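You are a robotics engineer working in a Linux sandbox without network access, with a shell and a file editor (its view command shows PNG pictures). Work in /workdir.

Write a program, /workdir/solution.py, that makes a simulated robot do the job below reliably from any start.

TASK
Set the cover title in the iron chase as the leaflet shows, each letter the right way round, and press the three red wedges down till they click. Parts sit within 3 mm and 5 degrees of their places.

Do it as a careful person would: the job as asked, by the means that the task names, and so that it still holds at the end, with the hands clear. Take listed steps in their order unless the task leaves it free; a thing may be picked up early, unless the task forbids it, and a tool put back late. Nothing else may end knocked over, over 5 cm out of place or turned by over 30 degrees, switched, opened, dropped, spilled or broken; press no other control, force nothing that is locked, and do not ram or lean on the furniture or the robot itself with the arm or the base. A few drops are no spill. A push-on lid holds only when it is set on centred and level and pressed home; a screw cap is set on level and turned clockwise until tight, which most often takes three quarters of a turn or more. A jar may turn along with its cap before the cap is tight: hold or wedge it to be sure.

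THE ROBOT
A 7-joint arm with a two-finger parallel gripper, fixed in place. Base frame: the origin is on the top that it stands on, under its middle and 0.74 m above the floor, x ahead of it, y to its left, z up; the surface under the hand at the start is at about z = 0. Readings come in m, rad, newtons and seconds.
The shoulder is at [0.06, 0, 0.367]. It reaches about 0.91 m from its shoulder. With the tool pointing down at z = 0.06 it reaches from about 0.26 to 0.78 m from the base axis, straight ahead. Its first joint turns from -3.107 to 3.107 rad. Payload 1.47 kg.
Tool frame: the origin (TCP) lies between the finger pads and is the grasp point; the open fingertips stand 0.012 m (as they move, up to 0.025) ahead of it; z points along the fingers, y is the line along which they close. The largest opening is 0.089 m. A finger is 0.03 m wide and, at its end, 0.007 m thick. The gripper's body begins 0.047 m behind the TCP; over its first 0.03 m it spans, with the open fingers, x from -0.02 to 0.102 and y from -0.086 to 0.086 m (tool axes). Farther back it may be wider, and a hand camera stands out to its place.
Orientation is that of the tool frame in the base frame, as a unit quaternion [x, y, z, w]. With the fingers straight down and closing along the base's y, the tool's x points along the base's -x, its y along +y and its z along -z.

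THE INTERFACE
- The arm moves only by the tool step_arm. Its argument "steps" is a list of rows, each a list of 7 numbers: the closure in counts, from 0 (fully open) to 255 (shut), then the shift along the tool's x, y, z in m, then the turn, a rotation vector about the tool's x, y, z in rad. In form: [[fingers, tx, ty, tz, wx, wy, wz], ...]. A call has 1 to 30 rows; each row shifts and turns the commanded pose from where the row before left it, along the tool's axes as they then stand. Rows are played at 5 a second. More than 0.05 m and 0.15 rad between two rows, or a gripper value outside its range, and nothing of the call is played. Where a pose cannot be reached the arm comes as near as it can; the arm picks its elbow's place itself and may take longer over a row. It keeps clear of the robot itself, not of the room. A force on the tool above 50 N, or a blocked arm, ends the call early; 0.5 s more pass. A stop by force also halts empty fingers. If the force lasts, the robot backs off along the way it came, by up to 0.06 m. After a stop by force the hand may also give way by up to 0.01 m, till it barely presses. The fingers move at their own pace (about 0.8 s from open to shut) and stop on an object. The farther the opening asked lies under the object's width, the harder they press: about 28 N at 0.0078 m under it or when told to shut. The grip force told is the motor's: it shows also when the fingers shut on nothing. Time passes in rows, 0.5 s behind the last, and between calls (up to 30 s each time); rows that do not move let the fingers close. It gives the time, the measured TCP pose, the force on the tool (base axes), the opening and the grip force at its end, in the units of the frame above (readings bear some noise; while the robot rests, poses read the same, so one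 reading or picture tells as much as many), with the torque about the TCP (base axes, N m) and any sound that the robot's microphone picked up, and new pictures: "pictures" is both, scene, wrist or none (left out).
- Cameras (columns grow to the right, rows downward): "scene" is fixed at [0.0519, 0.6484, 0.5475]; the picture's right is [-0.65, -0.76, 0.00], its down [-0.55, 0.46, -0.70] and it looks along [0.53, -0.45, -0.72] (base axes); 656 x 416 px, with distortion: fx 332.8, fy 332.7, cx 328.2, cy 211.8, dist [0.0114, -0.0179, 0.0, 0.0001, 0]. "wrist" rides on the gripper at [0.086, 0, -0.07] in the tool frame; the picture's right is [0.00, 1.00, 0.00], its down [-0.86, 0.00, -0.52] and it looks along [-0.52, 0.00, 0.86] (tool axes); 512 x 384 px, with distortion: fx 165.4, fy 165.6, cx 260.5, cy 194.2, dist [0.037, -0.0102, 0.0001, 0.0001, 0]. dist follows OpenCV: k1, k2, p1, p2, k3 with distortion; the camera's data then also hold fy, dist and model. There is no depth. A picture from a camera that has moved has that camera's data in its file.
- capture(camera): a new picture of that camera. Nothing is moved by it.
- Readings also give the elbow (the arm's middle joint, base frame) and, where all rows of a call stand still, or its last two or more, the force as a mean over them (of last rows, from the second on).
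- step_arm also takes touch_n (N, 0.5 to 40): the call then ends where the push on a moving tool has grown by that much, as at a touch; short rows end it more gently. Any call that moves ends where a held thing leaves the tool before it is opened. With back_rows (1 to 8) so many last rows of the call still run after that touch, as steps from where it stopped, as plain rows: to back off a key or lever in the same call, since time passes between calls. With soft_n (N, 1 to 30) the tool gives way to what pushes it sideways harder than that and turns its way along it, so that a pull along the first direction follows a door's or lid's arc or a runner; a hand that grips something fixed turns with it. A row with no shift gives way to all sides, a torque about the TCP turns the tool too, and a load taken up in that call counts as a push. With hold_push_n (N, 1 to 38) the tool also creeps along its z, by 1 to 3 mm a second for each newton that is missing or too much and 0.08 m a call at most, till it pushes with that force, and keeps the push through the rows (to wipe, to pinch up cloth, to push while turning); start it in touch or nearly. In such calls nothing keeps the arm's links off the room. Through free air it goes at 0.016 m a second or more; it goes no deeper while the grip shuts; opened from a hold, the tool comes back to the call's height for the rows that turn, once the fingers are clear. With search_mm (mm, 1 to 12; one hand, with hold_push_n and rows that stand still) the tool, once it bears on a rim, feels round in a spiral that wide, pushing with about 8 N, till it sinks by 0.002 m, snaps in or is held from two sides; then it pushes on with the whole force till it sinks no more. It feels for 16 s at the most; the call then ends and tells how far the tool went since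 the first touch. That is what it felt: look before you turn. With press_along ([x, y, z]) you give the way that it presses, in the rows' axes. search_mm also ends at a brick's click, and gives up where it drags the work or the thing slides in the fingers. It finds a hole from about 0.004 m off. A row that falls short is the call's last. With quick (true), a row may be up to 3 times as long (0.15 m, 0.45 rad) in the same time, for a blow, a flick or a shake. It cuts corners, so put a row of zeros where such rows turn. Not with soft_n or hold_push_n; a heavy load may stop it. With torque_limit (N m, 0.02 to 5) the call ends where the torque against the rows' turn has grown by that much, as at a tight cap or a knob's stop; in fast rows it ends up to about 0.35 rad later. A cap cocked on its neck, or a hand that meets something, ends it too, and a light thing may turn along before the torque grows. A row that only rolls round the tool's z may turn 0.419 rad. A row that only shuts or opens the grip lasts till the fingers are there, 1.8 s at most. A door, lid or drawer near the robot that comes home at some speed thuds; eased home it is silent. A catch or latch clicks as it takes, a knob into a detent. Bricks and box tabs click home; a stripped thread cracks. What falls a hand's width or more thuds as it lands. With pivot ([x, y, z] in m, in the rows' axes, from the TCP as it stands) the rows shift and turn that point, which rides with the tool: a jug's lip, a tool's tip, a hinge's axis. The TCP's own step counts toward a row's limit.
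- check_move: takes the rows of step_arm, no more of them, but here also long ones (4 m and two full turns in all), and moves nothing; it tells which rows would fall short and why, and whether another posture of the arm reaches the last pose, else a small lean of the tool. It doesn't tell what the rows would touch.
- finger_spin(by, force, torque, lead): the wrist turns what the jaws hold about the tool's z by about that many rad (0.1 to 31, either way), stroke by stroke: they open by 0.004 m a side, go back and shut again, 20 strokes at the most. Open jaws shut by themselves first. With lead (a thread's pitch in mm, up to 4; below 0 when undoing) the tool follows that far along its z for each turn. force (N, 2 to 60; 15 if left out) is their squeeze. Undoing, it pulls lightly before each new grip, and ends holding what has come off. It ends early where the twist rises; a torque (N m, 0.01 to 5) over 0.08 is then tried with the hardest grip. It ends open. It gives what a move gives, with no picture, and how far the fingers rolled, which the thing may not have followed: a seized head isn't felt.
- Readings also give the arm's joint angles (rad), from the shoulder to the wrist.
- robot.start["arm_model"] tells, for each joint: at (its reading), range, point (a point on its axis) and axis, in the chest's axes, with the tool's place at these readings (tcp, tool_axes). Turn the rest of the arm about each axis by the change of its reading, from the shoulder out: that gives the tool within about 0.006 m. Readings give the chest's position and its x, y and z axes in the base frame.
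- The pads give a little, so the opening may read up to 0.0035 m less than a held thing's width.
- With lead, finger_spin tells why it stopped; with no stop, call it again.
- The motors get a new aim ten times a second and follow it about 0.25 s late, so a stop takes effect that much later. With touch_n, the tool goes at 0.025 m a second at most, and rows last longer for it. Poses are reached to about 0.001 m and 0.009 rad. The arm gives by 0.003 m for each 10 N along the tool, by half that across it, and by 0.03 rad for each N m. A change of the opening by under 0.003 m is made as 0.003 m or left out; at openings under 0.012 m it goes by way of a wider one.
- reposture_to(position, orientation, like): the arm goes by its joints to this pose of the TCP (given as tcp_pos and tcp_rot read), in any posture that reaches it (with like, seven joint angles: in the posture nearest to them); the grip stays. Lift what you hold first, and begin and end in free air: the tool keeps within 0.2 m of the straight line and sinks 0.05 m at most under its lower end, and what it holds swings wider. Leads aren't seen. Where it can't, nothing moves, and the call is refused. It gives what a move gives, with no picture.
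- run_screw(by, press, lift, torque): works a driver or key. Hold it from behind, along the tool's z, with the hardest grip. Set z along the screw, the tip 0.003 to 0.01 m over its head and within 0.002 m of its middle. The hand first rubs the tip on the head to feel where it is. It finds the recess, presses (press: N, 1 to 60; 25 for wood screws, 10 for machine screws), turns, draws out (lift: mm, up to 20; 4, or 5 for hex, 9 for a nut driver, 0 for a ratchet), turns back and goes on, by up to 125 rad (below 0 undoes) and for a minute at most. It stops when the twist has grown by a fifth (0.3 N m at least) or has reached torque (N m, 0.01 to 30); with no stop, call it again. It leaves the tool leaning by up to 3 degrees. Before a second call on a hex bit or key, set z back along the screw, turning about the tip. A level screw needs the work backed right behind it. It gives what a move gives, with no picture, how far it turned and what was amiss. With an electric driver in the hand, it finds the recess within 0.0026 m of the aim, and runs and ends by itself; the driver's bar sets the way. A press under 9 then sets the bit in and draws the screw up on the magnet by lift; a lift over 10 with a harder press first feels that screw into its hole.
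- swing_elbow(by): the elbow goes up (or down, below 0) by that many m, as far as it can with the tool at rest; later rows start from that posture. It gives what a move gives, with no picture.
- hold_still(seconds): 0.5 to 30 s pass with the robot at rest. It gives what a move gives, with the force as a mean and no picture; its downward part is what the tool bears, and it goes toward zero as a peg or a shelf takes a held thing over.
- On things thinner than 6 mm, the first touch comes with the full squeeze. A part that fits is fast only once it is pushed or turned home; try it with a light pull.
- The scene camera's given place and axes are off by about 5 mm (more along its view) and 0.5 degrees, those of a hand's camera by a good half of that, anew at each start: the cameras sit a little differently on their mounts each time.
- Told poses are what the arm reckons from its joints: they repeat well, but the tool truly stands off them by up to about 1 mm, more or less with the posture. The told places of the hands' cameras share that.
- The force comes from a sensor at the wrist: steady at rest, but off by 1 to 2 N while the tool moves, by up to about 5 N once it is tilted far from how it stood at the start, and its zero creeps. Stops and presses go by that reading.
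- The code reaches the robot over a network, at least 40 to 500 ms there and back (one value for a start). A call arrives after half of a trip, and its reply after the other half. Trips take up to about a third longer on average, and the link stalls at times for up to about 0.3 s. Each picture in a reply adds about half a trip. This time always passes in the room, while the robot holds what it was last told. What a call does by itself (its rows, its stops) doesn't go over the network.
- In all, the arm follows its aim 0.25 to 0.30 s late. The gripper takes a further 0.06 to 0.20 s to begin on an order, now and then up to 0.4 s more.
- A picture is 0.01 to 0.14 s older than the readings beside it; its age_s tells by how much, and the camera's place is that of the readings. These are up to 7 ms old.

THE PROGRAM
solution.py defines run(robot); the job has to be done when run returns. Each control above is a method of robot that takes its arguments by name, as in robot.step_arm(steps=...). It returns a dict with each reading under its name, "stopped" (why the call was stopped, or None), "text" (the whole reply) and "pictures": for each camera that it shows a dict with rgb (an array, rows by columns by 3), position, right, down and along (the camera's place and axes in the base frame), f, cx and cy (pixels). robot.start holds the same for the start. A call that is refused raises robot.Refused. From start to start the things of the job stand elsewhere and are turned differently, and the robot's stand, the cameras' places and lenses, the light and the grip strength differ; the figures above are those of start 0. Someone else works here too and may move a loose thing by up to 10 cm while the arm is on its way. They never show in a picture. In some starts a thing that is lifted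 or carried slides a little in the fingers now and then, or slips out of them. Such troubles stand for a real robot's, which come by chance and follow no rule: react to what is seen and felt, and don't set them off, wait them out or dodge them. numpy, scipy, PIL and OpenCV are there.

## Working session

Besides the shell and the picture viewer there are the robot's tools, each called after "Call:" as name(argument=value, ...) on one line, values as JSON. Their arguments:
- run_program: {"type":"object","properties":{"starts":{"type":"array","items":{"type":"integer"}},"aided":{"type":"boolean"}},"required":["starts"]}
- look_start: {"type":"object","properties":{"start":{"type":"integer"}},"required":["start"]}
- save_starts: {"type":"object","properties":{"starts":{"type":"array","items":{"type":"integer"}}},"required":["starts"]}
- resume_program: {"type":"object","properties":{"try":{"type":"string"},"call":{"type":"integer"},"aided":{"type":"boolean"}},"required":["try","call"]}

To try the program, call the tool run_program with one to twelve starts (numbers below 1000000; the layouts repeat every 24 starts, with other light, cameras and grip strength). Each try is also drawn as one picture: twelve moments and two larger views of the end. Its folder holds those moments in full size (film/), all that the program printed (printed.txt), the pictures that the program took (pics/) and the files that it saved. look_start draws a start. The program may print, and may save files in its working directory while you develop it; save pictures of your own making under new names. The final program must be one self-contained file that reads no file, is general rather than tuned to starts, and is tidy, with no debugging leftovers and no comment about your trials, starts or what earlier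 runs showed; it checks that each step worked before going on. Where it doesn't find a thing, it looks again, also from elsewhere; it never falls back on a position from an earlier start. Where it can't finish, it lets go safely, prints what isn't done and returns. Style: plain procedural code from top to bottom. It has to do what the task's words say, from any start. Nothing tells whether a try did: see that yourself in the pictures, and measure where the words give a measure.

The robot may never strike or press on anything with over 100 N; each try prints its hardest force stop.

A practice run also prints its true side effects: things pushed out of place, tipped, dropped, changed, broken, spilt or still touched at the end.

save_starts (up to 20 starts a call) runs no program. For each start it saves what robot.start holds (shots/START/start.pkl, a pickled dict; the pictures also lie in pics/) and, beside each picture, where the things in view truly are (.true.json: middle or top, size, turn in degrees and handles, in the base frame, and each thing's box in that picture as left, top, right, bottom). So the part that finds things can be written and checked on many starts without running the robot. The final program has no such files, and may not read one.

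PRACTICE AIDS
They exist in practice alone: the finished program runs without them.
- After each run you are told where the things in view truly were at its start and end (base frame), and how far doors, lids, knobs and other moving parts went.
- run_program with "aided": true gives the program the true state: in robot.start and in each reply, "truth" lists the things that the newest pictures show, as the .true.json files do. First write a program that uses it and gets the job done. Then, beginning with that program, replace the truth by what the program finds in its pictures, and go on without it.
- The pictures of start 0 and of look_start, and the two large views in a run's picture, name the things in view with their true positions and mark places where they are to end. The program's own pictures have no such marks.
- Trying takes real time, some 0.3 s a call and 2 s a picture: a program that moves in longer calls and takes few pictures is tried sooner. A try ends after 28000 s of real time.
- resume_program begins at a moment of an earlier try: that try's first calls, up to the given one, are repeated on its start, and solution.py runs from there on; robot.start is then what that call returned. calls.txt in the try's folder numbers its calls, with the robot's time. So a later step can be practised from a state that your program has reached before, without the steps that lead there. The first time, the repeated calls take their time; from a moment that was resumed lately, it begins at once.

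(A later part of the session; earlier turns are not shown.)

```bash
cd /workdir; cat src/50_hand* src/60_run*
```

```text
# ---------------------------------------------------------------- handling the parts

def name_of(kind):
    return "a flower block" if kind == "*" else f"the letter {kind}" if kind in LETTERS else f"the {kind}"


def refresh(job, views, thing):
    """Measure a part anew in the pictures; it has to show in the last of them."""
    found = seek_again(job, views, thing, 0.03 if thing.kind in BARS else 0.008)
    if found and thing.kind in LETTERS and found.frame[2, 2] > 0.85:
        level = turn(tilt_of(thing.kind, found.frame)) @ found.frame[:3, :3]
        readings = [(legibility(views, kind, found.frame @ flat(0, 0, 0, yaw)), kind, yaw)
                    for kind in LETTERS for yaw in (0, np.pi)]
        read, kind, yaw = max(readings)
        if read > found.read + 0.02:
            found = appraise(job, views, kind, found.frame @ flat(0, 0, 0, yaw), others_than(job, thing))
    if not found or not appraise(job, views[-1:], found.kind, found.frame, others_than(job, thing)).real:
        job.doubt = thing.frame[:3, 3]
        forget(job, thing)
        raise Trouble(f"{name_of(thing.kind)} is not where it was")
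    kind, thing.kind, thing.frame = thing.kind, found.kind, found.frame
    if kind != found.kind:
        raise Trouble(f"{name_of(kind)} was misread")


def inspect(job, thing):
    """Look at a part and its neighbours from above."""
    top = np.r_[thing.frame[:2, 3], carry(thing.frame, hull_of(thing.kind))[:, 2].max()]
    views = look(job, [(top, top[2] + (0.15 if thing.kind in BARS else 0.12), 0.085)])
    if not views:
        raise Trouble(f"{name_of(thing.kind)} can't be looked at")
    if distance(thing.frame, job.chase) < 0.14:
        follow_chase(job, views)
    refresh(job, views, thing)
    review(job, views, top, (0.3, 0.3), thing)
    return views


def check_hold(job):
    """Raise if the part is no longer between the fingers."""
    width = np.abs(job.hold[:3, 1]) @ size_of(job.held.kind)
    if not width - 0.0045 < job.reply["opening"] < width + 0.004:
        raise Trouble(f"{name_of(job.held.kind)} is not in the grip as it should be")


def pick(job, thing, views, choose):
    """Take the part with the grip that choose() gives, after a last look from over it."""
    grip = choose()
    for _ in range(3):
        if grip is None:
            break
        travel(job, grip.hover, grip.opening, picture=True)
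        views = views[:1] + [view_of(job, job.reply)]
        refresh(job, views, thing)
        again = way_in(job, thing, grip.hold)
        if again and distance(again.hover, grip.hover) < 0.008:
            vars(grip).update(vars(again))
            take(job, thing, grip)
            return grip
        grip = choose()
    raise Trouble(f"there is no way to grip {name_of(thing.kind)}")


def take(job, thing, grip):
    job.doubt = thing.frame[:3, 3]
    legs = [leg(piece.goal, grip.opening, 0.005, rest=0) for piece in grip.back[1::-1]] + [leg(grip.tool, step=0.003)]
    if move(job, legs, touch=5):
        move(job, grip.back)
        raise Trouble(f"the fingers met something beside {name_of(thing.kind)}")
    set_fingers(job, 0.0)
    job.held, job.hold = thing, squared(inverse(thing.frame) @ job.tool)
    try:
        check_hold(job)
    except Trouble:
        job.held = None
        set_fingers(job, max(grip.opening, job.reply["opening"] + 0.008))
        move(job, grip.back)
        raise
    move(job, grip.back)
    check_hold(job)


def held_prior(tool, expected):
    """A part may slide and swivel between the pads, but not across them."""
    axes = block_diag(tool[:3, :3], tool[:3, :3])
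    firmness = axes @ np.diag([1e6, 1e8, 1e6, 1e5, 2e3, 1e5]) @ axes.T
    return lambda frame: (np.r_[expected[:3, 3] - frame[:3, 3], turn_vector(expected[:3, :3] @ frame[:3, :3].T)], firmness)


def measure_hold(job, view):
    """See how the part sits in the fingers."""
    kind, tool = job.held.kind, job.tool
    form, pad = form_of(kind, 0.002), pose(tip_length(job.reply["opening"]) * UP - 0.006 * UP)
    guesses = [tool @ pad @ pose((x, 0, z), turn((0, swivel, 0))) @ inverse(pad) @ inverse(job.hold)
               for x, z, swivel in product(np.arange(-0.009, 0.0091, 0.003), np.arange(-0.003, 0.0091, 0.003),
                                           np.arange(-0.3, 0.31, 0.1))]
    results = []
    for guess in [job.held.frame] + [frame for _, frame in search([view], form, np.array(guesses), 0, MM)[:4]]:
        frame = fit([view], form, guess, held_prior(tool, guess), spreads=(1.5, 1.0, 0.7, 0.5))
        match, seen = support([view], form, frame)
        results.append(((match - 0.3) * seen * (0.8 if results else 1), frame))
    job.held.frame = max(results, key=lambda result: result[0])[1]
    job.hold = inverse(job.held.frame) @ tool


def lower(job, goal):
    """Bring the held part down till it bears, and tell how far above the goal that is."""
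    over = shifted(goal, min(0.026, job.aim[2, 3] - goal[2, 3]) * UP)
    move(job, [leg(over, step=0.005), leg(shifted(goal, 0.003 * UP), step=0.003, rest=0),
               leg(shifted(goal, -0.003 * UP), step=0.0008, rest=0)], touch=3.5)
    check_hold(job)
    return job.tool[2, 3] - goal[2, 3]


def let_go(job, opening):
    thing, job.held = job.held, None
    level = turn(tilt_of(thing.kind, thing.frame)) @ thing.frame[:3, :3]
    thing.frame = pose((*thing.frame[:2, 3], ground(job, thing.frame[:3, 3]) + height_of(thing.kind, level)), level)
    set_fingers(job, opening)


def put_down(job, place):
    """Put the held part on the mat, at the place that was planned for it."""
    frame = place.tool @ inverse(place.hold)
    travel(job, place.hover, picture=True)
    check_hold(job)
    view = view_of(job, job.reply)
    measure_hold(job, view)
    review(job, [view], frame[:3, 3], (0.25, 0.25))
    put = Record(kind=job.held.kind, frame=frame)
    place = way_in(Record(**{**vars(job), "things": job.things + [put]}), put, job.hold) or place
    job.doubt = frame[:3, 3]
    if lower(job, place.tool) > 0.008:
        raise Trouble(f"{name_of(put.kind)} met something on the way down")
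    let_go(job, place.opening)
    move(job, place.back)


def stage(job, thing, views, slot):
    """Move a part to a free spot, turning it nearer to upright on the way."""
    put_down(job, pick(job, thing, views, lambda: staging_grip(job, thing, slot)).put)


def set_in(job, thing, views, slot):
    """Carry a part to its slot and set it down there."""
    same = pose(axes=pick(job, thing, views, lambda: setting_grip(job, thing, slot)).same)
    thing.frame, job.hold = thing.frame @ same, inverse(same) @ job.hold
    for _ in range(3):
        travel(job, hover_over(job.chase @ slot.entry @ job.hold), picture=True)
        check_hold(job)
        view = view_of(job, job.reply)
        measure_hold(job, view)
        follow_chase(job, [view])
        review(job, [view], job.chase[:3, 3], (0.25, 0.25))
        goal = job.chase @ slot.entry @ job.hold
        if distance(goal, job.aim) > 0.008:
            continue
        job.doubt = goal[:3, 3]
        if lower(job, goal) < 0.005:
            let_go(job, max(size_of(thing.kind)[slot.across] + 0.003, 0.0125))
            rise(job)
            return
        rise(job)
    raise Trouble(f"{name_of(thing.kind)} does not go into its place")


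def push(job, thing, slot, way):
    """Slide a part home with the back of a finger."""
    opening, start, end = push_poses(job, thing, slot, way)
    travel(job, hover_over(start), opening)
    job.doubt = start[:3, 3]
    if move(job, [leg(shifted(start, 0.018 * UP), step=0.005), leg(start, step=0.003)], touch=4):
        raise Trouble(f"the fingers met something behind {name_of(thing.kind)}")
    ahead = job.chase[:3, :3] @ way
    near = shifted(end, -min(0.003, distance(start, end)) * ahead)
    move(job, [leg(near, step=0.002, rest=0), leg(end, step=0.0007)], touch=3.5)
    face = job.tool[:3, 3] @ ahead + opening / 2 + FINGER_THICKNESS
    thing.frame = shifted(thing.frame, max(0, face - (carry(thing.frame, hull_of(thing.kind)) @ ahead).min()) * ahead)
    clear = shifted(job.aim, -0.0015 * ahead)
    move(job, [leg(clear, rest=0), leg(hover_over(clear), step=0.008)])


def look_at_slot(job, slot):
    spot = (job.chase @ slot.place)[:3, 3]
    views = look(job, [(spot, 0.15, 0.075)])
    if views:
        follow_chase(job, views)
        review(job, views, job.chase[:3, 3], (0.25, 0.25))


def press(job, thing, slot):
    """Press a wedge down with the shut fingers till it clicks."""
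    top = carry(thing.frame, size_of(thing.kind) / 2 * UP)
    headings = yaw_of((job.chase @ slot.place)[:3, 0]) + np.array([0, np.pi, np.pi / 2, -np.pi / 2])
    tools = [pose(top + tip_length(0) * UP, tool_axes(heading)) for heading in headings]
    tool = next((tool for tool in tools if posture(job.model, tool) is not None and clearance(job, tool, 0) > 2 * MM), None)
    if tool is None:
        raise Trouble(f"{name_of(thing.kind)} can't be reached")
    travel(job, hover_over(tool), 0.0)
    job.doubt, clicks = top, job.clicks
    move(job, [leg(shifted(tool, 0.008 * UP), step=0.005), leg(shifted(tool, -0.002 * UP), step=0.001)], touch=3)
    for force in (20, 38):
        if job.clicks == clicks:
            reply = job.robot.step_arm(steps=[[255, 0, 0, 0, 0, 0, 0]] * 15, hold_push_n=force, pictures="none")
            take_reply(job, reply, shifted(tool_pose(reply), -0.3 * MM * force * UP))
    slot.clicked = job.clicks > clicks
    move(job, [leg(hover_over(tool), step=0.005)])


# ---------------------------------------------------------------- the job

def begin(robot):
    start, arm = robot.start, robot.start["arm_model"]
    axis = np.array(arm["axis"])
    model = Record(chest=np.array(start["chest position"]), axis=axis / np.linalg.norm(axis, axis=1)[:, None],
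                   point=np.array(arm["point"]), at=np.array(arm["at"]), limits=np.array(arm["range"]).T,
                   tool=pose(arm["tcp"], Rotation.from_matrix(np.array(arm["tool_axes"]).T).as_matrix()))
    return Record(robot=robot, model=model, reply=start, tool=tool_pose(start), aim=tool_pose(start), opening=WIDE,
                  mount=np.eye(4), mat=None, leaflet=None, tint=None, chase=None, things=[], slots=lay_out(),
                  held=None, hold=None, doubt=None, clicks=0)


def is_set(job, slot):
    thing = part_in(job, slot)
    return thing is not None and push_due(job, thing, slot) is None


def loose_part(job, slot):
    """The handiest part of the slot's kind that is not in a slot of its own."""
    placed = [part_in(job, other) for other in job.slots]
    parts = [thing for thing in job.things if thing.kind == slot.kind and not any(thing is one for one in placed)]
    return min(parts, key=lambda thing: distance(thing.frame, job.chase), default=None)


def stray_part(job):
    """A part that lies in the chase but in no slot, or None."""
    placed = [part_in(job, slot) for slot in job.slots]
    return next((thing for thing in job.things if in_chase(job, thing) and not any(thing is one for one in placed)), None)


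def advance(job, slot):
    """Take the next step towards filling the slot."""
    thing = part_in(job, slot)
    if thing is not None:
        push(job, thing, slot, push_due(job, thing, slot))
        look_at_slot(job, slot)
        return
    thing = stray_part(job) or loose_part(job, slot)
    if thing is None:
        survey_again(job)
        return
    views = inspect(job, thing)
    if thing.kind != slot.kind:
        stage(job, thing, views, None)
    elif setting_grip(job, thing, slot) is None:
        stage(job, thing, views, slot)
    else:
        clicks = job.clicks
        set_in(job, thing, views, slot)
        slot.clicked = job.clicks > clicks
        for way in slot.pushes:
            push(job, thing, slot, way)
        look_at_slot(job, slot)


def free_hand(job):
    """After trouble: put down what is still held, and note where a lost part may lie."""
    take_reply(job, job.robot.hold_still(seconds=0.5), job.aim)
    if job.held is not None and job.reply["opening"] < 0.003:
        job.doubt = job.held.frame[:3, 3]
        forget(job, job.held)
        job.held = None
    rise(job)
    if job.held is not None:
        thing = job.held
        level = turn(tilt_of(thing.kind, thing.frame)) @ thing.frame[:3, :3]
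        place = putting_place(job, thing, job.hold, level, None)
        if place is None:
            raise Trouble(f"there is no free spot for {name_of(thing.kind)}")
        put_down(job, place)


def recover(job):
    for _ in range(4):
        try:
            free_hand(job)
            if job.doubt is not None:
                look_round(job, job.doubt)
            job.doubt = None
            return
        except Trouble:
            job.doubt = None if job.held is None else job.doubt
    raise Trouble("the hand can't be freed")


def set_form(job):
    """Fill the slots in their order, then press the wedges."""
    while True:
        slot = next((slot for slot in job.slots if not is_set(job, slot)), None)
        wedge = next((slot for slot in job.slots if slot.kind in WEDGES and not slot.clicked), None)
        if slot is None and wedge is None:
            return
        due = slot or wedge
        due.tries += 1
        if due.tries > 12:
            raise Trouble(f"{name_of(due.kind)} could not be got into its place")
        try:
            if slot:
                advance(job, slot)
            else:
                press(job, part_in(job, wedge), wedge)
        except Trouble:
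            recover(job)


def run(robot):
    job = begin(robot)
    try:
        survey(job)
        set_form(job)
        look_round(job, job.chase[:3, 3])
    except Trouble as trouble:
        print(f"Stopped: {trouble}.")
```

```bash
cd /workdir; cat src/25_shapes* src/30_sight*
```

```text
# ---------------------------------------------------------------- shapes

def stretch(start, end, faces, spacing, inked=False):
    """Points along an edge, each with the edge's direction and the normals of the faces beside it."""
    start, end = np.asarray(start, float), np.asarray(end, float)
    length = np.linalg.norm(end - start)
    count = int(max(1, round(length / spacing)))
    return [(start + (end - start) * (i + 0.5) / count, (end - start) / length, faces, inked) for i in range(count)]


def solid_edges(corners, spacing):
    hull = ConvexHull(corners)
    edges = []
    for facet, others in enumerate(hull.neighbors):
        for other in others[others > facet]:
            faces = hull.equations[[facet, other], :3]
            if faces[0] @ faces[1] < 0.9:
                ends = hull.points[np.intersect1d(hull.simplices[facet], hull.simplices[other])]
                edges += stretch(*ends, faces, spacing)
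    return edges


def corners_of(size):
    return lattice(-np.asarray(size) / 2, np.asarray(size) / 2, 1)


def form_from(edges):
    points, along, faces, inked = map(np.array, zip(*edges))
    return Record(points=points, along=along, faces=faces.transpose(1, 0, 2), inked=inked)


def sides_of(polygon):
    return zip(polygon, np.roll(polygon, -1, axis=0))


def size_of(kind):
    if kind in LETTERS:
        return MM * np.array([LETTERS[kind][0], BLOCK_LENGTH, BLOCK_HEIGHT])
    if kind in BARS or kind in WEDGES:
        return MM * np.array({**BARS, **WEDGES}[kind])
    return {"chase": CHASE, "mat": MAT, "leaflet": np.r_[LEAFLET, 0.002]}[kind]


def glyph_of(kind):
    return [MM * np.array([point.split(",") for point in outline.split()], float)
            for outline in LETTERS[kind][1].split("|")]


@lru_cache(None)
def hull_of(kind):
    """A thing's corners; a wedge narrows towards its foot."""
    corners = corners_of(size_of(kind))
    if kind not in WEDGES:
        return corners
    top, foot = corners[corners[:, 2] > 0], corners[corners[:, 2] < 0]
    return np.r_[top, top - WEDGE_SHOULDER * UP, foot - np.sign(foot) * (*WEDGE_TAPER, 0)]


@lru_cache(None)
def form_of(kind, spacing):
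    """The edges that a thing of this kind shows."""
    size = size_of(kind)
    corners, edges = hull_of(kind).copy(), []
    top = corners[:, 2] > 0
    if kind in LETTERS:
        corners[top, 2] -= RELIEF
        for start, end in (side for outline in glyph_of(kind) for side in sides_of(outline)):
            outward = np.cross(np.r_[end - start, 0], UP) / np.linalg.norm(end - start)
            for height, wall in ((size[2] / 2, -outward), (size[2] / 2 - RELIEF, outward)):
                edges += stretch((*start, height), (*end, height), (UP, wall), 0.8 * spacing, inked=True)
    elif kind == "chase":
        for start, end in sides_of(np.array([(-1, -1), (1, -1), (1, 1), (-1, 1)]) * BED[:2] / 2):
            inward = np.r_[-(start + end) / np.linalg.norm(start + end), 0]
            for height, face in ((size[2] / 2, UP), (size[2] / 2 - BED[2], inward)):
                edges += stretch((*start, height), (*end, height), (face, face), spacing)
    elif kind in ("mat", "leaflet"):
        for start, end in sides_of(corners[top][[0, 1, 3, 2]]):
            edges += stretch(start, end, (UP, UP), spacing)
        return form_from(edges)
    return form_from(edges + solid_edges(corners, spacing))


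def likenesses(kind):
    """The turns after which a part looks and fits as before."""
    turns = [np.eye(3)]
    if kind not in LETTERS or kind in SAME_WHEN_TURNED:
        turns.append(np.diag([-1.0, -1.0, 1.0]))
    if kind in BARS:
        turns += [np.diag([1.0, -1.0, -1.0]), np.diag([-1.0, 1.0, -1.0])]
    return turns


def ways_to_lie(kind):
    """The turns that lay an upright part on its other faces, the likeliest first."""
    end = side = np.pi / 2
    if kind in WEDGES:
        end, side = np.arctan2(size_of(kind)[2] - WEDGE_SHOULDER, WEDGE_TAPER)
    turns = [(side, 0, 0), (0, end, 0)]
    if kind not in BARS:
        turns += [(np.pi, 0, 0)]
    if len(likenesses(kind)) == 1:
        turns += [(-side, 0, 0), (0, -end, 0)]
    return [turn(vector) for vector in turns]


@lru_cache(None)
def ups_of(kind):
    """The directions in a part that point up when it rests on one of its faces."""
    ups = [(axes @ same)[2] for axes in [np.eye(3)] + ways_to_lie(kind) for same in likenesses(kind)]
    return np.unique(np.round(ups, 9) + 0.0, axis=0)


def up_of(kind, axes):
    """The one of those directions that points most nearly up."""
    return max(ups_of(kind), key=lambda up: axes[2] @ up)


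def height_of(kind, axes):
    """How far the middle of a part lies above its lowest corner."""
    return -(hull_of(kind) @ axes[2]).min()


# ---------------------------------------------------------------- pictures

def blurred(image, sigma):
    if np.iscomplexobj(image):
        return blurred(image.real, sigma) + 1j * blurred(image.imag, sigma)
    return cv2.GaussianBlur(image, (0, 0), sigma)


def slope(image):
    """The gradient, as a complex number for each pixel."""
    return (cv2.Scharr(image, -1, 1, 0) + 1j * cv2.Scharr(image, -1, 0, 1)) / 32


def view_of(job, reply, camera="wrist"):
    """A picture without distortion, with its edges and with the hand masked out."""
    picture = reply["pictures"][camera]
    lens = np.array([[picture["f"], 0, picture["cx"]], [0, picture["fy"], picture["cy"]], [0, 0, 1.0]])
    height, width = picture["rgb"].shape[:2]
    maps = cv2.initUndistortRectifyMap(lens, np.array(picture["dist"]), None, lens, (width, height), cv2.CV_32FC1)
    rgb = cv2.remap(np.float32(picture["rgb"]), *maps, cv2.INTER_CUBIC, borderMode=cv2.BORDER_REPLICATE)
    rgb = blurred(np.maximum(rgb, 0), 0.6)
    axes = np.array([picture["right"], picture["down"], picture["along"]]).T
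    view = Record(lens=lens, rgb=rgb, told=pose(picture["position"], Rotation.from_matrix(axes).as_matrix()),
                  mount=job.mount if camera == "wrist" else np.eye(4))
    free = np.uint8((maps[0] > 2) & (maps[0] < width - 3) & (maps[1] > 2) & (maps[1] < height - 3))
    if camera == "wrist":
        free[HAND_ROW:] = 0
        for low, high in finger_boxes(reply["opening"]):
            for side in (1, -1):
                corners = pixels(view, carry(tool_pose(reply), lattice(low, high, 1) * [1, side, 1]))
                hull = cv2.convexHull(np.int32(np.c_[corners.real, corners.imag]))
                cv2.fillConvexPoly(free, hull, 0)
    view.free = np.float32(cv2.erode(free, np.ones((7, 7))))
    red, green, blue = cv2.split(rgb)
    light = (red + green + blue) / 3
    floor = 0.7 + 0.02 * blurred(cv2.dilate(light, np.ones((7, 7))), 2)
    edges = sum(slope(tone) ** 2 for tone in (light, 1.4 * (red - green), 1.2 * (green - blue)))
    view.edges = np.complex64(edges / (np.abs(edges) + np.sqrt(np.abs(edges)) * floor + floor ** 2))
    view.wood = (red + green) / 2 - blue + 0.25 * light
    ink = slope(view.wood)
    view.ink = np.complex64(ink / (np.abs(ink) + 1.5 * floor))
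    view.soft = Record(edges=blurred(view.edges, 1.1), ink=blurred(view.ink, 1.1))
    view.chroma = -np.diff(np.log(blurred(rgb, 0.8) + 5))
    return view


def eye_of(view):
    return view.told @ view.mount


def pixels(view, points):
    """Where points show, as column + 1j * row."""
    rays = carry(inverse(eye_of(view)), points) @ view.lens.T
    return np.complex64((rays[..., 0] + 1j * rays[..., 1]) / np.maximum(rays[..., 2], 1e-3))


def sample(image, places):
    """The image's values at those places; zero outside it."""
    if np.iscomplexobj(image):
        return sample(image.view(np.float32).reshape(*image.shape, 2), places).view(np.complex64)[..., 0]
    rows = np.complex64(places).reshape(-1, places.shape[-1], 1).view(np.float32)
    values = cv2.remap(image, rows, None, cv2.INTER_LINEAR)
    return values.reshape(places.shape + image.shape[2:])


def hidden(points, eye, boxes):
    """Which points lie behind one of the boxes."""
    behind = np.zeros(len(points), bool)
    for frame, size in boxes:
        start = carry(inverse(frame), points)
        way = carry(inverse(frame), eye) - start + 1e-9
        half = np.asarray(size) / 2 - 0.5 * MM
        near, far = np.sort([(-half - start) / way, (half - start) / way], axis=0)
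        behind |= (far.min(1) > np.maximum(near.max(1), 0)) & (near.max(1) < 1)
    return behind


def trace(view, form, frames):
    """The form's edge points: where they are, where they show, their normals there and how well they show."""
    axes, middle = frames[..., :3, :3], frames[..., None, :3, 3]
    points = form.points @ axes.swapaxes(-1, -2) + middle
    places = pixels(view, points)
    tangents = pixels(view, points + MM * form.along @ axes.swapaxes(-1, -2)) - places
    normals = np.complex64(1j * tangents / (np.abs(tangents) + 1e-9))
    sight = (eye_of(view)[:3, 3] - points) @ axes
    first, second = ((faces * sight).sum(-1) / np.linalg.norm(sight, axis=-1) for faces in form.faces)
    shown = np.where(form.inked, (first > 0.25) & (second > 0), np.maximum(first, second) > 0.05)
    return points, places, normals, shown * np.minimum(np.abs(tangents), 1.5) * sample(view.free, places)


def response(view, inked, places, normals):
    """How much of an edge with those normals the picture has at the places, from -1 to 1."""
    normals = normals.conj()[:, None]
    return np.where(inked[:, None], sample(view.ink, places) * normals, sample(view.edges, places) * normals ** 2).real


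def fit(views, form, frame, prior, boxes=(), spreads=(2.0, 1.2, 0.7, 0.5), mount=None):
    """Move the frame till the form's edges lie on the pictures' edges.

    prior(frame) gives the change that would suit what is known beforehand, and its weights.
    With a mount, the camera's place on the hand is corrected as well."""
    offsets = np.linspace(-3, 3, 25)
    for spread in spreads:
        slopes, profiles, weights = [], [], []
        for view in views:
            points, places, normals, shown = trace(view, form, frame)
            eye = eye_of(view)
            shown = shown * ~hidden(points, eye[:3, 3], boxes)
            keep = shown > 0.05
            if not keep.any():
                continue
            points, places, normals = points[keep], places[keep], normals[keep]
            drift = ((pixels(view, points + MM * np.eye(3)[:, None]) - places) * normals.conj()).real.T / MM
            width = np.maximum(spread * MM * np.linalg.norm(drift, axis=1), 0.8)
            on_mount = -np.c_[drift @ eye[:3, :3], np.cross(points - eye[:3, 3], drift) @ eye[:3, :3]]
            slopes.append(np.c_[drift, np.cross(points - frame[:3, 3], drift), on_mount] / width[:, None])
            across = places[:, None] + (normals * width)[:, None] * offsets
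            profiles.append(np.maximum(response(view, form.inked[keep], across, normals), 0) ** 3)
            weights.append(np.minimum(shown[keep], 1))
        if not slopes:
            break
        count = 6 if mount is None else 12
        slopes, profiles, weights = np.concatenate(slopes)[:, :count], np.concatenate(profiles), np.concatenate(weights)
        wish, firmness = prior(frame)
        if mount is not None:
            wish = np.r_[wish, -mount[:3, 3], -turn_vector(mount[:3, :3])]
            firmness = block_diag(firmness, np.diag(np.repeat([0.003, 0.006], 3) ** -2.0))
        change = np.zeros(count)
        for _ in range(5):
            chance = profiles * np.exp(-0.5 * (offsets - (slopes @ change)[:, None]) ** 2)
            total = chance.sum(1) + 1e-9
            weighted = slopes.T * weights * total / (total + 0.3)
            change = np.linalg.solve(weighted @ slopes + firmness, weighted @ (chance @ offsets / total) + firmness @ wish)
        frame = pose(frame[:3, 3] + change[:3], turn(change[3:6]) @ frame[:3, :3])
        if mount is not None:
            mount[:] = mount @ pose(change[6:9], turn(change[9:]))
    return frame


def search(views, form, frames, reach, step):
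    """Slide each frame over the bench; give the frames where they match best, best first, and their scores."""
    ticks = np.arange(-round(reach / step), round(reach / step) + 1) * step
    shifts = np.array(list(product(ticks, ticks, [0])))
    scores = np.zeros((len(frames), len(shifts)))
    for view in views:
        points, _, normals, shown = trace(view, form, frames)
        which, index = np.nonzero(shown > 0.05)
        if len(which):
            to_rays = view.lens @ eye_of(view)[:3, :3].T
            rays = np.float32(to_rays @ (points[which, index] - eye_of(view)[:3, 3]).T)[..., None] \
                + np.float32(to_rays @ shifts.T)[:, None]
            places = (rays[0] + 1j * rays[1]) / np.maximum(rays[2], 1e-3)
            match = response(view.soft, form.inked[index], places, normals[which, index]) - 0.2
            scores += csr_matrix((shown[which, index], (which, np.arange(len(which)))),
                                 (len(frames), len(which))) @ match
    order = np.argsort(-scores.max(1))
    return [(scores[i].max(), shifted(frames[i], shifts[scores[i].argmax()])) for i in order]


def support(views, form, frame, boxes=()):
    """How well the pictures bear out the form's edges: the mean match, and how much of them shows."""
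    total = seen = 1e-6
    for view in views:
        points, places, normals, shown = trace(view, form, frame)
        shown = shown * ~hidden(points, eye_of(view)[:3, 3], boxes)
        across = places[:, None] + normals[:, None] * np.float32([-0.5, 0, 0.5])
        total += shown @ response(view, form.inked, across, normals).max(1)
        seen += shown.sum()
    return total / seen, seen


@lru_cache(None)
def face_of(kind):
    """Points on a block's face, and how much bare wood there is at each."""
    size = size_of(kind)
    grid = np.stack(np.meshgrid(*(np.arange(-half + 0.75 * MM, half - 0.5 * MM, 0.5 * MM) for half in size[:2] / 2)), -1)
    wood = np.ones(grid.shape[:2], np.float32)
    cv2.fillPoly(wood, [np.int32((outline - grid[0, 0]) / (0.5 * MM) * 8) for outline in glyph_of(kind)], 0, shift=3)
    points = np.dstack([grid, np.full(wood.shape, size[2] / 2 - RELIEF / 3)])
    return points[::2, ::2].reshape(-1, 3), blurred(wood, 1.2)[::2, ::2].ravel()


def legibility(views, kind, frame):
    """How well the block's face reads as that letter, in the views that show it."""
    points, wood = face_of(kind)
    total, weight = 0.0, 0.02
    for view in views:
        sight = eye_of(view)[:3, 3] - frame[:3, 3]
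        facing = sight @ frame[:3, 2] / np.linalg.norm(sight)
        places = pixels(view, carry(frame, points))
        if facing > 0.35 and sample(view.free, places).mean() > 0.9:
            share = facing ** 4 * (0.12 / np.linalg.norm(sight)) ** 2
            total += share * cv2.matchTemplate(sample(view.wood, places), wood, cv2.TM_CCOEFF_NORMED).item()
            weight += share
    return total / weight
```

```bash
cd /workdir; cat src/35_find* src/40_look*
```

```text
# ---------------------------------------------------------------- finding the bench

def outline_filter(size, yaw, cell, rim):
    """A filter that weighs the inside of a turned rectangle against a rim round it."""
    half = int((np.linalg.norm(size[:2]) / 2 + rim) / cell) + 1
    ticks = np.arange(-half, half + 1) * cell
    over = (np.abs(np.stack(np.meshgrid(ticks, ticks), -1) @ turn((0, 0, yaw))[:2, :2]) - size[:2] / 2).max(-1)
    inside, around = over < 0, (over > 0.3 * rim) & (over < rim)
    return np.float32(inside / inside.sum() - around / around.sum())


def level_prior(z):
    """For a thing that lies flat with its middle at that height."""
    return lambda frame: (np.r_[0, 0, z - frame[2, 3], swing(frame[:3, 2], UP)], np.diag([1e3, 1e3, 1e10, 1e9, 1e9, 1]))


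def find_mat(views):
    """The mat is warmer in colour than the table; its y axis points away from the robot."""
    cell = 0.005
    xs, ys = np.meshgrid(np.arange(-0.5, 1.1, cell), np.arange(-1.0, 1.1, cell))
    grid = np.stack([xs, ys, np.full_like(xs, MAT[2])], -1)
    warming = 0
    for view in views:
        places = pixels(view, grid)
        free = cv2.erode(sample(view.free, places), np.ones((5, 5))) > 0.9
        warming = warming + 4 * slope(blurred(sample(view.chroma.sum(-1), places), 1.0)) * free
    best = (-np.inf, None)
    for yaw in np.radians(np.arange(0, 180, 1.5)):
        score = 0
        for normal, (depth, length) in ((np.exp(1j * yaw), MAT[:2] / 2), (1j * np.exp(1j * yaw), MAT[1::-1] / 2)):
            kernel = np.zeros((201, 201), np.float32)
            for side in (1, -1):
                line = (side * depth + 1j * np.arange(-length, length, cell)) * normal / cell + (100.5 + 100.5j)
                kernel[line.imag.astype(int), line.real.astype(int)] = -side
            step = np.float32(np.clip((warming * normal.conj()).real, -0.4, 0.4))
            score = score + cv2.filter2D(step, -1, kernel, borderType=cv2.BORDER_CONSTANT)
        if score.max() > best[0]:
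            best = (score.max(), flat(xs.flat[score.argmax()], ys.flat[score.argmax()], 0, yaw))
    mat = best[1]
    return mat if mat[:2, 1] @ (mat[:2, 3] - SHOULDER) > 0 else mat @ flat(0, 0, 0, np.pi)


def refit_mat(job, views):
    slab = fit(views, form_of("mat", 0.01), shifted(job.mat, MAT[2] / 2 * UP), level_prior(MAT[2] / 2),
               fixtures(job), spreads=(10, 8, 5, 3, 2, 1))
    job.mat = flat(*slab[:2, 3], 0, yaw_of(slab[:3, 0]))


def find_leaflet(job, views):
    """The leaflet leans back behind the mat; job.leaflet is the middle of its foot."""
    board = pose(axes=turn((LEAFLET_SLOPE, 0, 0))) @ pose((0, LEAFLET[1] / 2, 0))
    frames = np.array([job.mat @ flat(slide, LEAFLET_FOOT, 0, yaw) @ board
                       for slide in (-0.06, -0.03, 0, 0.03, 0.06) for yaw in np.radians(np.arange(-3, 3.1, 1))])
    job.leaflet = search(views, form_of("leaflet", 0.015), frames, 0.018, 0.002)[0][1] @ inverse(board)


# ---------------------------------------------------------------- finding the things on it

def within(frame, size, point):
    return (np.abs(carry(inverse(frame), point)[..., :2]) < size[:2] / 2).all(-1)


def floor_height(job):
    return job.chase[2, 3] + CHASE[2] / 2 - BED[2]


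def chase_walls(job):
    """The walls and ribs of the chase, as boxes."""
    wall, middle = (CHASE[0] - BED[0]) / 2, (CHASE + BED) / 4
    boxes = [((side * middle[0], 0, 0), (wall, *CHASE[1:])) for side in (1, -1)]
    boxes += [((0, side * middle[1], 0), (CHASE[0], wall, CHASE[2])) for side in (1, -1)]
    boxes += [((x, y, 0), (*(RIB if y < -0.05 else RIB[::-1]), CHASE[2])) for x, y in RIBS]
    return [(job.chase @ pose(place), np.array(size)) for place, size in boxes]


def ground(job, point):
    """The height of what a part would stand on there."""
    if job.chase is not None and within(job.chase, CHASE, point):
        return floor_height(job) + (0 if within(job.chase, BED, point) else BED[2])
    return MAT[2] if within(job.mat, MAT, point) else 0.0


def tilt_of(kind, frame):
    """The turn that would lay the part flat."""
    return swing(frame[:3, :3] @ up_of(kind, frame[:3, :3]), UP)


def resting_prior(job, kind, firm):
    """A part mostly lies flat on the ground; unless firm, this counts the less the farther it is seen to be from it."""
    def prior(frame):
        tilt = tilt_of(kind, frame)
        rise = ground(job, frame[:3, 3]) + height_of(kind, frame[:3, :3]) - frame[2, 3]
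        level, low = (1e6, 2e7) if firm else (4 / (0.05 ** 2 + tilt @ tilt), 4 / (0.002 ** 2 + rise ** 2))
        return np.r_[0, 0, rise, tilt], np.diag([1e4, 1e4, low, level, level, 10])
    return prior


def lies_flat(job, kind, frame):
    rise = frame[2, 3] - height_of(kind, frame[:3, :3]) - ground(job, frame[:3, 3])
    return np.linalg.norm(tilt_of(kind, frame)) < 0.02 and abs(rise) < 1.5 * MM


def resting_poses(job, kind, spot, axes, yaws):
    """Ways for a part to rest at the spot: flat on the ground or, at the mat's edge, across it."""
    flats = [turn((0, 0, yaw)) @ axes for yaw in yaws]
    options = [(turned, ground(job, spot)) for turned in flats]
    local = carry(inverse(job.mat), spot)
    for side in (0, 1):
        outward = np.sign(local[side]) * job.mat[:3, side]
        beyond = abs(local[side]) - MAT[side] / 2
        for turned in flats:
            extent = np.abs(outward @ turned) @ size_of(kind) / 2
            if -0.012 < beyond < extent + 0.012:
                tilt = min(0.4, MAT[2] / (extent + np.clip(beyond, 0.3 * extent, extent)))
                options += [(turn(tilt * np.cross(UP, outward)) @ turned, 0.0), (turned, MAT[2] - ground(job, spot))]
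    return np.array([pose((*spot[:2], base + height_of(kind, turned)), turned) for turned, base in options])


def sharpness(view, point):
    """Pixels for each square millimetre of the bench at that point."""
    middle, ahead, aside = pixels(view, point + MM * np.array([(0, 0, 0), (1, 0, 0), (0, 1, 0)]))
    return abs(((ahead - middle) * np.conj(aside - middle)).imag)


def views_on(job, views, point, count):
    """The views that show the point best."""
    ring = point + corners_of((0.03, 0.03, 0.01))
    worth = [sharpness(view, point) * (sample(view.free, pixels(view, ring))
                                       * ~hidden(ring, eye_of(view)[:3, 3], fixtures(job))).mean() ** 2
             for view in views]
    return [views[i] for i in np.argsort(worth)[::-1][:count] if worth[i] > max(0.06, 0.1 * max(worth))]


def cue_maps(job, views, middle, size):
    """The bench from above: redness and yellowness as against the mat's, and where corners are."""
    xs, ys = np.meshgrid(*(np.arange(-half, half, CELL) for half in np.asarray(size) / 2))
    grid = carry(pose((*middle[:2], 0.02), job.mat[:3, :3]), np.stack([xs, ys, 0 * xs], -1))
    total, weight = np.zeros(xs.shape + (3,), np.float32), np.zeros(xs.shape, np.float32)
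    for view in views:
        places, eye = pixels(view, grid), eye_of(view)[:3, 3]
        free = sample(view.free, places) > 0.9
        free[free] = ~hidden(eye + (grid[free] - eye) * eye[2] / (eye[2] - 0.02), eye, fixtures(job))
        edges = sample(view.edges, places) * free
        edges *= np.abs(edges) ** 3
        corners = blurred(np.abs(edges), 3.5) - np.abs(blurred(edges, 3.5))
        share = np.float32(free * (eye[2] - 0.02) ** 2 / np.linalg.norm(grid - eye, axis=-1) ** 4)
        total += share[..., None] * np.dstack([sample(view.chroma, places) - job.tint, corners])
        weight += share
    red, yellow, corners = cv2.split(total / (weight[..., None] + 1))
    return Record(grid=grid, red=red, yellow=yellow, corners=corners, weight=weight)


def tint_of(job, views):
    """The mat's colour, which the other colours are measured against."""
    points = carry(job.mat, list(product(np.linspace(-0.42, 0.42, 40), np.linspace(-0.14, 0.14, 14), [MAT[2]])))
    return np.median(np.concatenate([sample(view.chroma, pixels(view, points))[sample(view.free, pixels(view, points)) > 0.9]
                                     for view in views]), axis=0)


def hue_of(job, views, kind, frame, boxes):
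    """A part's redness and yellowness."""
    core = carry(frame, lattice(-0.35 * size_of(kind), 0.35 * size_of(kind), 0.004))
    colours = [[job.tint]]
    for view in views:
        places = pixels(view, core)
        shown = (sample(view.free, places) > 0.9) & ~hidden(core, eye_of(view)[:3, 3], boxes)
        colours.append(sample(view.chroma, places)[shown])
    return np.median(np.concatenate(colours), axis=0) - job.tint


def peaks(maps, cue, size, least):
    """Spots and turns at which a rectangle of that size stands out in the cue, the clearest first."""
    yaws = np.arange(0, np.pi, 0.01 / max(size)) if size[0] != size[1] else [0.0]
    scores = np.array([cv2.filter2D(np.float32(cue), -1, outline_filter(np.array(size), yaw, CELL, 0.012)) for yaw in yaws])
    best = scores.max(0)
    rows, columns = np.nonzero((best == cv2.dilate(best, np.ones((9, 9)))) & (best > least))
    across = yaw_of(maps.grid[0, 1] - maps.grid[0, 0])
    return [(maps.grid[row, column], across + yaws[scores[:, row, column].argmax()])
            for row, column in sorted(zip(rows, columns), key=lambda cell: -best[cell])]


def find_chase(job, views):
    """The chase is a grey rectangle, and its red ribs tell which way round it lies."""
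    maps = cue_maps(job, views, job.mat[:3, 3], MAT[:2] + 0.2)
    grey = np.clip(-maps.yellow, 0, 0.2) * within(job.mat, MAT, maps.grid)
    spot, yaw = peaks(maps, grey, CHASE[:2], 0.0)[0]
    frames = np.array([flat(*spot[:2], CHASE_LEVEL, yaw + quarter + swerve)
                       for quarter in (0, np.pi / 2) for swerve in np.arange(-0.3, 0.31, 0.03)])
    views = views_on(job, views, spot, 4)
    frame = search(views, form_of("chase", 0.008), frames, 0.045, 0.003)[0][1]
    frame = fit(views, form_of("chase", 0.004), frame, level_prior(CHASE_LEVEL), spreads=(3, 2, 1.2))
    ribs = np.c_[RIBS, np.zeros(len(RIBS))]
    return max((frame, frame @ flat(0, 0, 0, np.pi)),
               key=lambda option: sum(sample(blurred(view.chroma[..., 0], 2), pixels(view, carry(option, ribs))).sum()
                                      for view in views))


def box_of(thing):
    return thing.frame, size_of(thing.kind)


def appraise(job, views, kind, frame, others, loose=False):
    """Fit a part of that kind from that pose, and weigh the evidence for it."""
    form = form_of(kind, 0.003 if kind in BARS else 0.002)
    boxes = [box_of(thing) for thing in others if distance(thing.frame, frame) < 0.16] + fixtures(job)[:1]
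    if distance(job.chase, frame) < 0.2:
        boxes += chase_walls(job)
    firm = lies_flat(job, kind, frame) and not loose
    frame = fit(views, form, frame, resting_prior(job, kind, firm), boxes, spreads=(1.5, 1.0, 0.7, 0.5))
    match, seen = support(views, form, frame, boxes)
    read = legibility(views, kind, frame) if kind in LETTERS else 0.0
    red, yellow = hue_of(job, views, kind, frame, boxes)
    (least_red, most_red), (least_yellow, most_yellow) = HUES.get(kind, HUES["block"])
    real = match > 0.45 and seen > 12 and least_red < red < most_red and least_yellow < yellow < most_yellow
    merit = (match - 0.3) * seen * (1 + max(read, 0) ** 2) * (1 if firm else 0.9)
    return Record(kind=kind, frame=frame, match=match, seen=seen, read=read, real=real, merit=merit, examined=False)


def recognise(job, views, options, spot, yaws, reach, others):
    """The part that explains the spot best, out of the options (kind and way of lying), or None."""
    trials = []
    for kind, axes in options:
        frames = resting_poses(job, kind, spot, axes, yaws)
        form = form_of(kind, 0.007 if kind in BARS else 0.004)
        trials += [(score, kind, frame) for score, frame in search(views[:3], form, frames, reach, 0.002)[:3]]
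    trials.sort(key=lambda trial: -trial[0])
    found = [appraise(job, views, kind, frame, others) for _, kind, frame in trials[:8]]
    found.sort(key=lambda thing: -thing.merit)
    found += [appraise(job, views, thing.kind, thing.frame, others, loose=True) for thing in found[:2]]
    found = [thing for thing in found if thing.real and not any(overlap(thing, other) for other in others)]
    return max(found, key=lambda thing: thing.merit, default=None)


def overlap(thing, other):
    core = size_of(thing.kind) / 2 - 0.003
    return gap_to_box(carry(thing.frame, lattice(-core, core, 0.006)), *box_of(other)).min() < -MM


def lying(kinds):
    return [(kind, axes) for kind in kinds for axes in ways_to_lie(kind)[:1 if kind in BARS else None]]


def upright(kinds):
    return [(kind, np.eye(3)) for kind in kinds]


def unaccounted(job, kinds):
    """Those of the kinds of which a part has not been found."""
    return [kind for kind in kinds if sum(thing.kind == kind for thing in job.things) < STOCK.count(kind)]


def scan(job, views, middle, size):
    """Add the parts in that patch of the bench that are not known yet."""
    maps = cue_maps(job, views, middle, size)

    def free(points, berth):
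        room = np.full(points.shape[:-1], 1.0)
        for frame, sides in [box_of(thing) for thing in job.things] + chase_walls(job):
            room = np.minimum(room, gap_to_box(points * (1, 1, 0) + frame[2, 3] * UP, frame, sides))
        return room > berth

    def try_spots(cue, footprint, least, options, legible=-1.0):
        for spot, yaw in peaks(maps, cue, footprint, least):
            kinds = [kind for kind, _ in options()]
            near = views_on(job, views, spot, 4)
            if kinds and near and free(spot, 0.003 if kinds[0] not in LETTERS else 0.008):
                yaws = yaw + np.arange(-0.08, 0.09, 0.04) if kinds[0] in BARS else np.arange(0, 2 * np.pi, np.pi / 12)
                thing = recognise(job, near, options(), spot, yaws, 0.01, job.things)
                if thing and thing.read > legible:
                    job.things.append(thing)

    def any_way(kinds):
        return lambda: upright(kinds) + lying(kinds) if unaccounted(job, kinds) else []

    try_spots(np.clip(maps.red - maps.yellow - 0.45, 0, 0.3), (0.034, 0.019), 0.12, any_way(WEDGES))
    try_spots(np.clip(maps.yellow - maps.red - 0.15, 0, 0.2), (0.098, 0.016), 0.05, any_way(["side bar"]))
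    try_spots(np.clip(maps.red, 0, 0.25), (0.129, 0.014), 0.06, any_way(["long bar", "thin strip"]))
    wooden = maps.corners * (maps.yellow > -0.2)
    try_spots(wooden, (0.022, 0.022), 0.03, lambda: upright(LETTERS) if unaccounted(job, LETTERS) else [], LEGIBLE)
    if unaccounted(job, LETTERS):
        try_spots(wooden * free(maps.grid, 0.006), (0.022, 0.022), 0.02,
                  lambda: upright(unaccounted(job, LETTERS)) + lying(unaccounted(job, LETTERS)))


# ---------------------------------------------------------------- keeping track of the bench

def photograph(job, target, height, ahead, heading=None, firm=0.02):
    travel(job, viewpoint(job, target, height, ahead, heading, firm), WIDE, picture=True)
    return job.reply


def photographs(job, stations):
    """Pictures from those of the stations that the hand can get to."""
    replies = []
    for station in stations:
        try:
            replies.append(photograph(job, *station))
        except Trouble:
            rise(job)
    return replies


def look(job, stations):
    return [view_of(job, reply) for reply in photographs(job, stations)]


def others_than(job, thing):
    return [other for other in job.things if other is not thing]


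def forget(job, thing):
    job.things = others_than(job, thing)


def in_chase(job, thing):
    return thing is not job.held and within(job.chase, CHASE, thing.frame[:3, 3])


def move_chase(job, frame):
    """Note where the chase is; what lies in it goes along."""
    for thing in job.things:
        if in_chase(job, thing):
            thing.frame = frame @ inverse(job.chase) @ thing.frame
    job.chase = frame


def chase_match(job, views, frame):
    """Fit the chase from that pose; give the pose and how well the pictures bear it out."""
    boxes = [(frame @ inverse(job.chase) @ thing.frame if in_chase(job, thing) else thing.frame, size_of(thing.kind))
             for thing in job.things if thing is job.held or distance(thing.frame, frame) < 0.2] + fixtures(job)
    form = form_of("chase", 0.003)
    frame = fit(views, form, frame, level_prior(CHASE_LEVEL), boxes + chase_walls(Record(chase=frame))[:4])
    return frame, support(views, form, frame, boxes + chase_walls(Record(chase=frame))[:4])[0]


def follow_chase(job, views):
    """Bring the chase's place up to date, even if it has been shifted."""
    frame, match = chase_match(job, views, job.chase)
    for reach, step, swerves in ((0.02, 0.002, np.arange(-0.15, 0.16, 0.03)), (0.12, 0.003, np.arange(-0.8, 0.81, 0.04))):
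        if match < CHASE_MATCH:
            frames = np.array([job.chase @ flat(0, 0, 0, swerve) for swerve in swerves])
            guess = search(views[:2], form_of("chase", 0.012), frames, reach, step)[0][1]
            frame, match = max((frame, match), chase_match(job, views, guess), key=lambda result: result[1])
    if match < CHASE_MATCH:
        raise Trouble("the chase is not to be seen")
    move_chase(job, frame)


def seek_again(job, views, thing, reach):
    """The part as the pictures show it near its last pose, or None."""
    spot, level = thing.frame[:3, 3], turn(tilt_of(thing.kind, thing.frame)) @ thing.frame[:3, :3]
    others = others_than(job, thing)
    found = [appraise(job, views, thing.kind, thing.frame, others),
             recognise(job, views, [(thing.kind, level)], spot, np.arange(-0.2, 0.21, 0.05), reach, others)]
    return max((one for one in found if one and one.real), key=lambda one: one.merit, default=None)


def review(job, views, middle, size=(0.4, 0.4), left_out=None):
    """Check the known parts against new pictures, and look in that patch for those that are missing."""
    for thing in list(job.things):
        near = views_on(job, views, thing.frame[:3, 3], 4)
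        if thing is job.held or thing is left_out or not near or sharpness(near[0], thing.frame[:3, 3]) < 0.3:
            continue
        again = appraise(job, near, thing.kind, thing.frame, others_than(job, thing))
        if again.seen > 40 and not again.real:
            again = seek_again(job, near, thing, 0.008)
            if again is None:
                forget(job, thing)
        if again and again.real and again.seen > 40 and lies_flat(job, thing.kind, thing.frame):
            thing.frame = again.frame
    if unaccounted(job, STOCK):
        scan(job, views, middle, size)


def identify(job, thing):
    """Read a block that does not show its face upwards, from all sides."""
    spot = thing.frame[:3, 3]
    views = look(job, [(spot, 0.14, -0.02, bearing(spot) + swerve, 0.2) for swerve in (-2.3, -0.8, 0.8, 2.3)])
    forget(job, thing)
    kinds = unaccounted(job, LETTERS)
    found = recognise(job, views, upright(LETTERS) + lying(kinds), spot, np.arange(0, 2 * np.pi, np.pi / 12), 0.008,
                      job.things)
    if found:
        found.examined = True
        job.things.append(found)


def identify_all(job):
    for thing in list(job.things):
        if thing.kind in LETTERS and thing.read < LEGIBLE and not thing.examined and not in_chase(job, thing):
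            identify(job, thing)


def sweep(job):
    """Pictures of the whole mat, from close enough to read the letters."""
    spots = [carry(job.mat, (along, across * (-1) ** i, 0.025))
             for i, along in enumerate((-0.42, -0.25, -0.08, 0.08, 0.25, 0.42)) for across in (0.09, -0.09)]
    spots = min(spots, spots[::-1], key=lambda order: np.linalg.norm(order[0] - job.aim[:3, 3]))
    return photographs(job, [(spot, 0.22, 0.05, bearing(spot)) for spot in spots])


def calibrate(job, replies):
    """Find how the camera sits on the hand: seen from all sides, the chase has to show in one place."""
    spot = job.chase[:3, 3]
    replies = replies + photographs(job, [(spot, 0.17, 0.05, bearing(spot) + swerve, 0.2) for swerve in (-2.1, 0, 2.1)])
    views = [view_of(job, reply) for reply in replies
             if np.linalg.norm(reply["pictures"]["wrist"]["position"][:2] - spot[:2]) < 0.22]
    job.chase = fit(views, form_of("chase", 0.004), job.chase, level_prior(CHASE_LEVEL), fixtures(job),
                    spreads=(4, 3, 2, 2, 1.2, 1.2, 0.7, 0.7, 0.5, 0.5), mount=job.mount)
    return replies, all(chase_match(job, [view], job.chase)[1] > CHASE_MATCH for view in views[-3:])


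def survey(job):
    """Find the mat, the leaflet, the chase and the parts."""
    scene = view_of(job, job.robot.start, "scene")
    job.mat = find_mat([scene])
    find_leaflet(job, [scene])
    unfold(job)
    for _ in range(3):
        job.chase, job.mount = None, np.eye(4)
        replies = sweep(job)
        views = [view_of(job, reply) for reply in replies]
        refit_mat(job, views)
        job.tint = tint_of(job, views)
        job.chase = find_chase(job, views)
        replies, sure = calibrate(job, replies)
        if sure:
            views = [view_of(job, reply) for reply in replies]
            refit_mat(job, views)
            find_leaflet(job, views)
            scan(job, views, job.mat[:3, 3], MAT[:2] + 0.24)
            identify_all(job)
            return
    raise Trouble("the chase was not found")


def look_round(job, spot):
    """Look at the surroundings of a spot from two sides."""
    spot = np.r_[spot[:2], 0.02]
    views = look(job, [(spot, 0.19, 0.09), (spot, 0.19, 0.0, bearing(spot) + 1.0)])
    if views and distance(pose(spot), job.chase) < 0.2:
        follow_chase(job, views)
    review(job, views, spot)
    identify_all(job)


def survey_again(job):
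    views = [view_of(job, reply) for reply in sweep(job)]
    try:
        follow_chase(job, views_on(job, views, job.chase[:3, 3], 4))
    except Trouble:
        move_chase(job, find_chase(job, views))
    review(job, views, job.mat[:3, 3], MAT[:2] + 0.4)
    identify_all(job)
```

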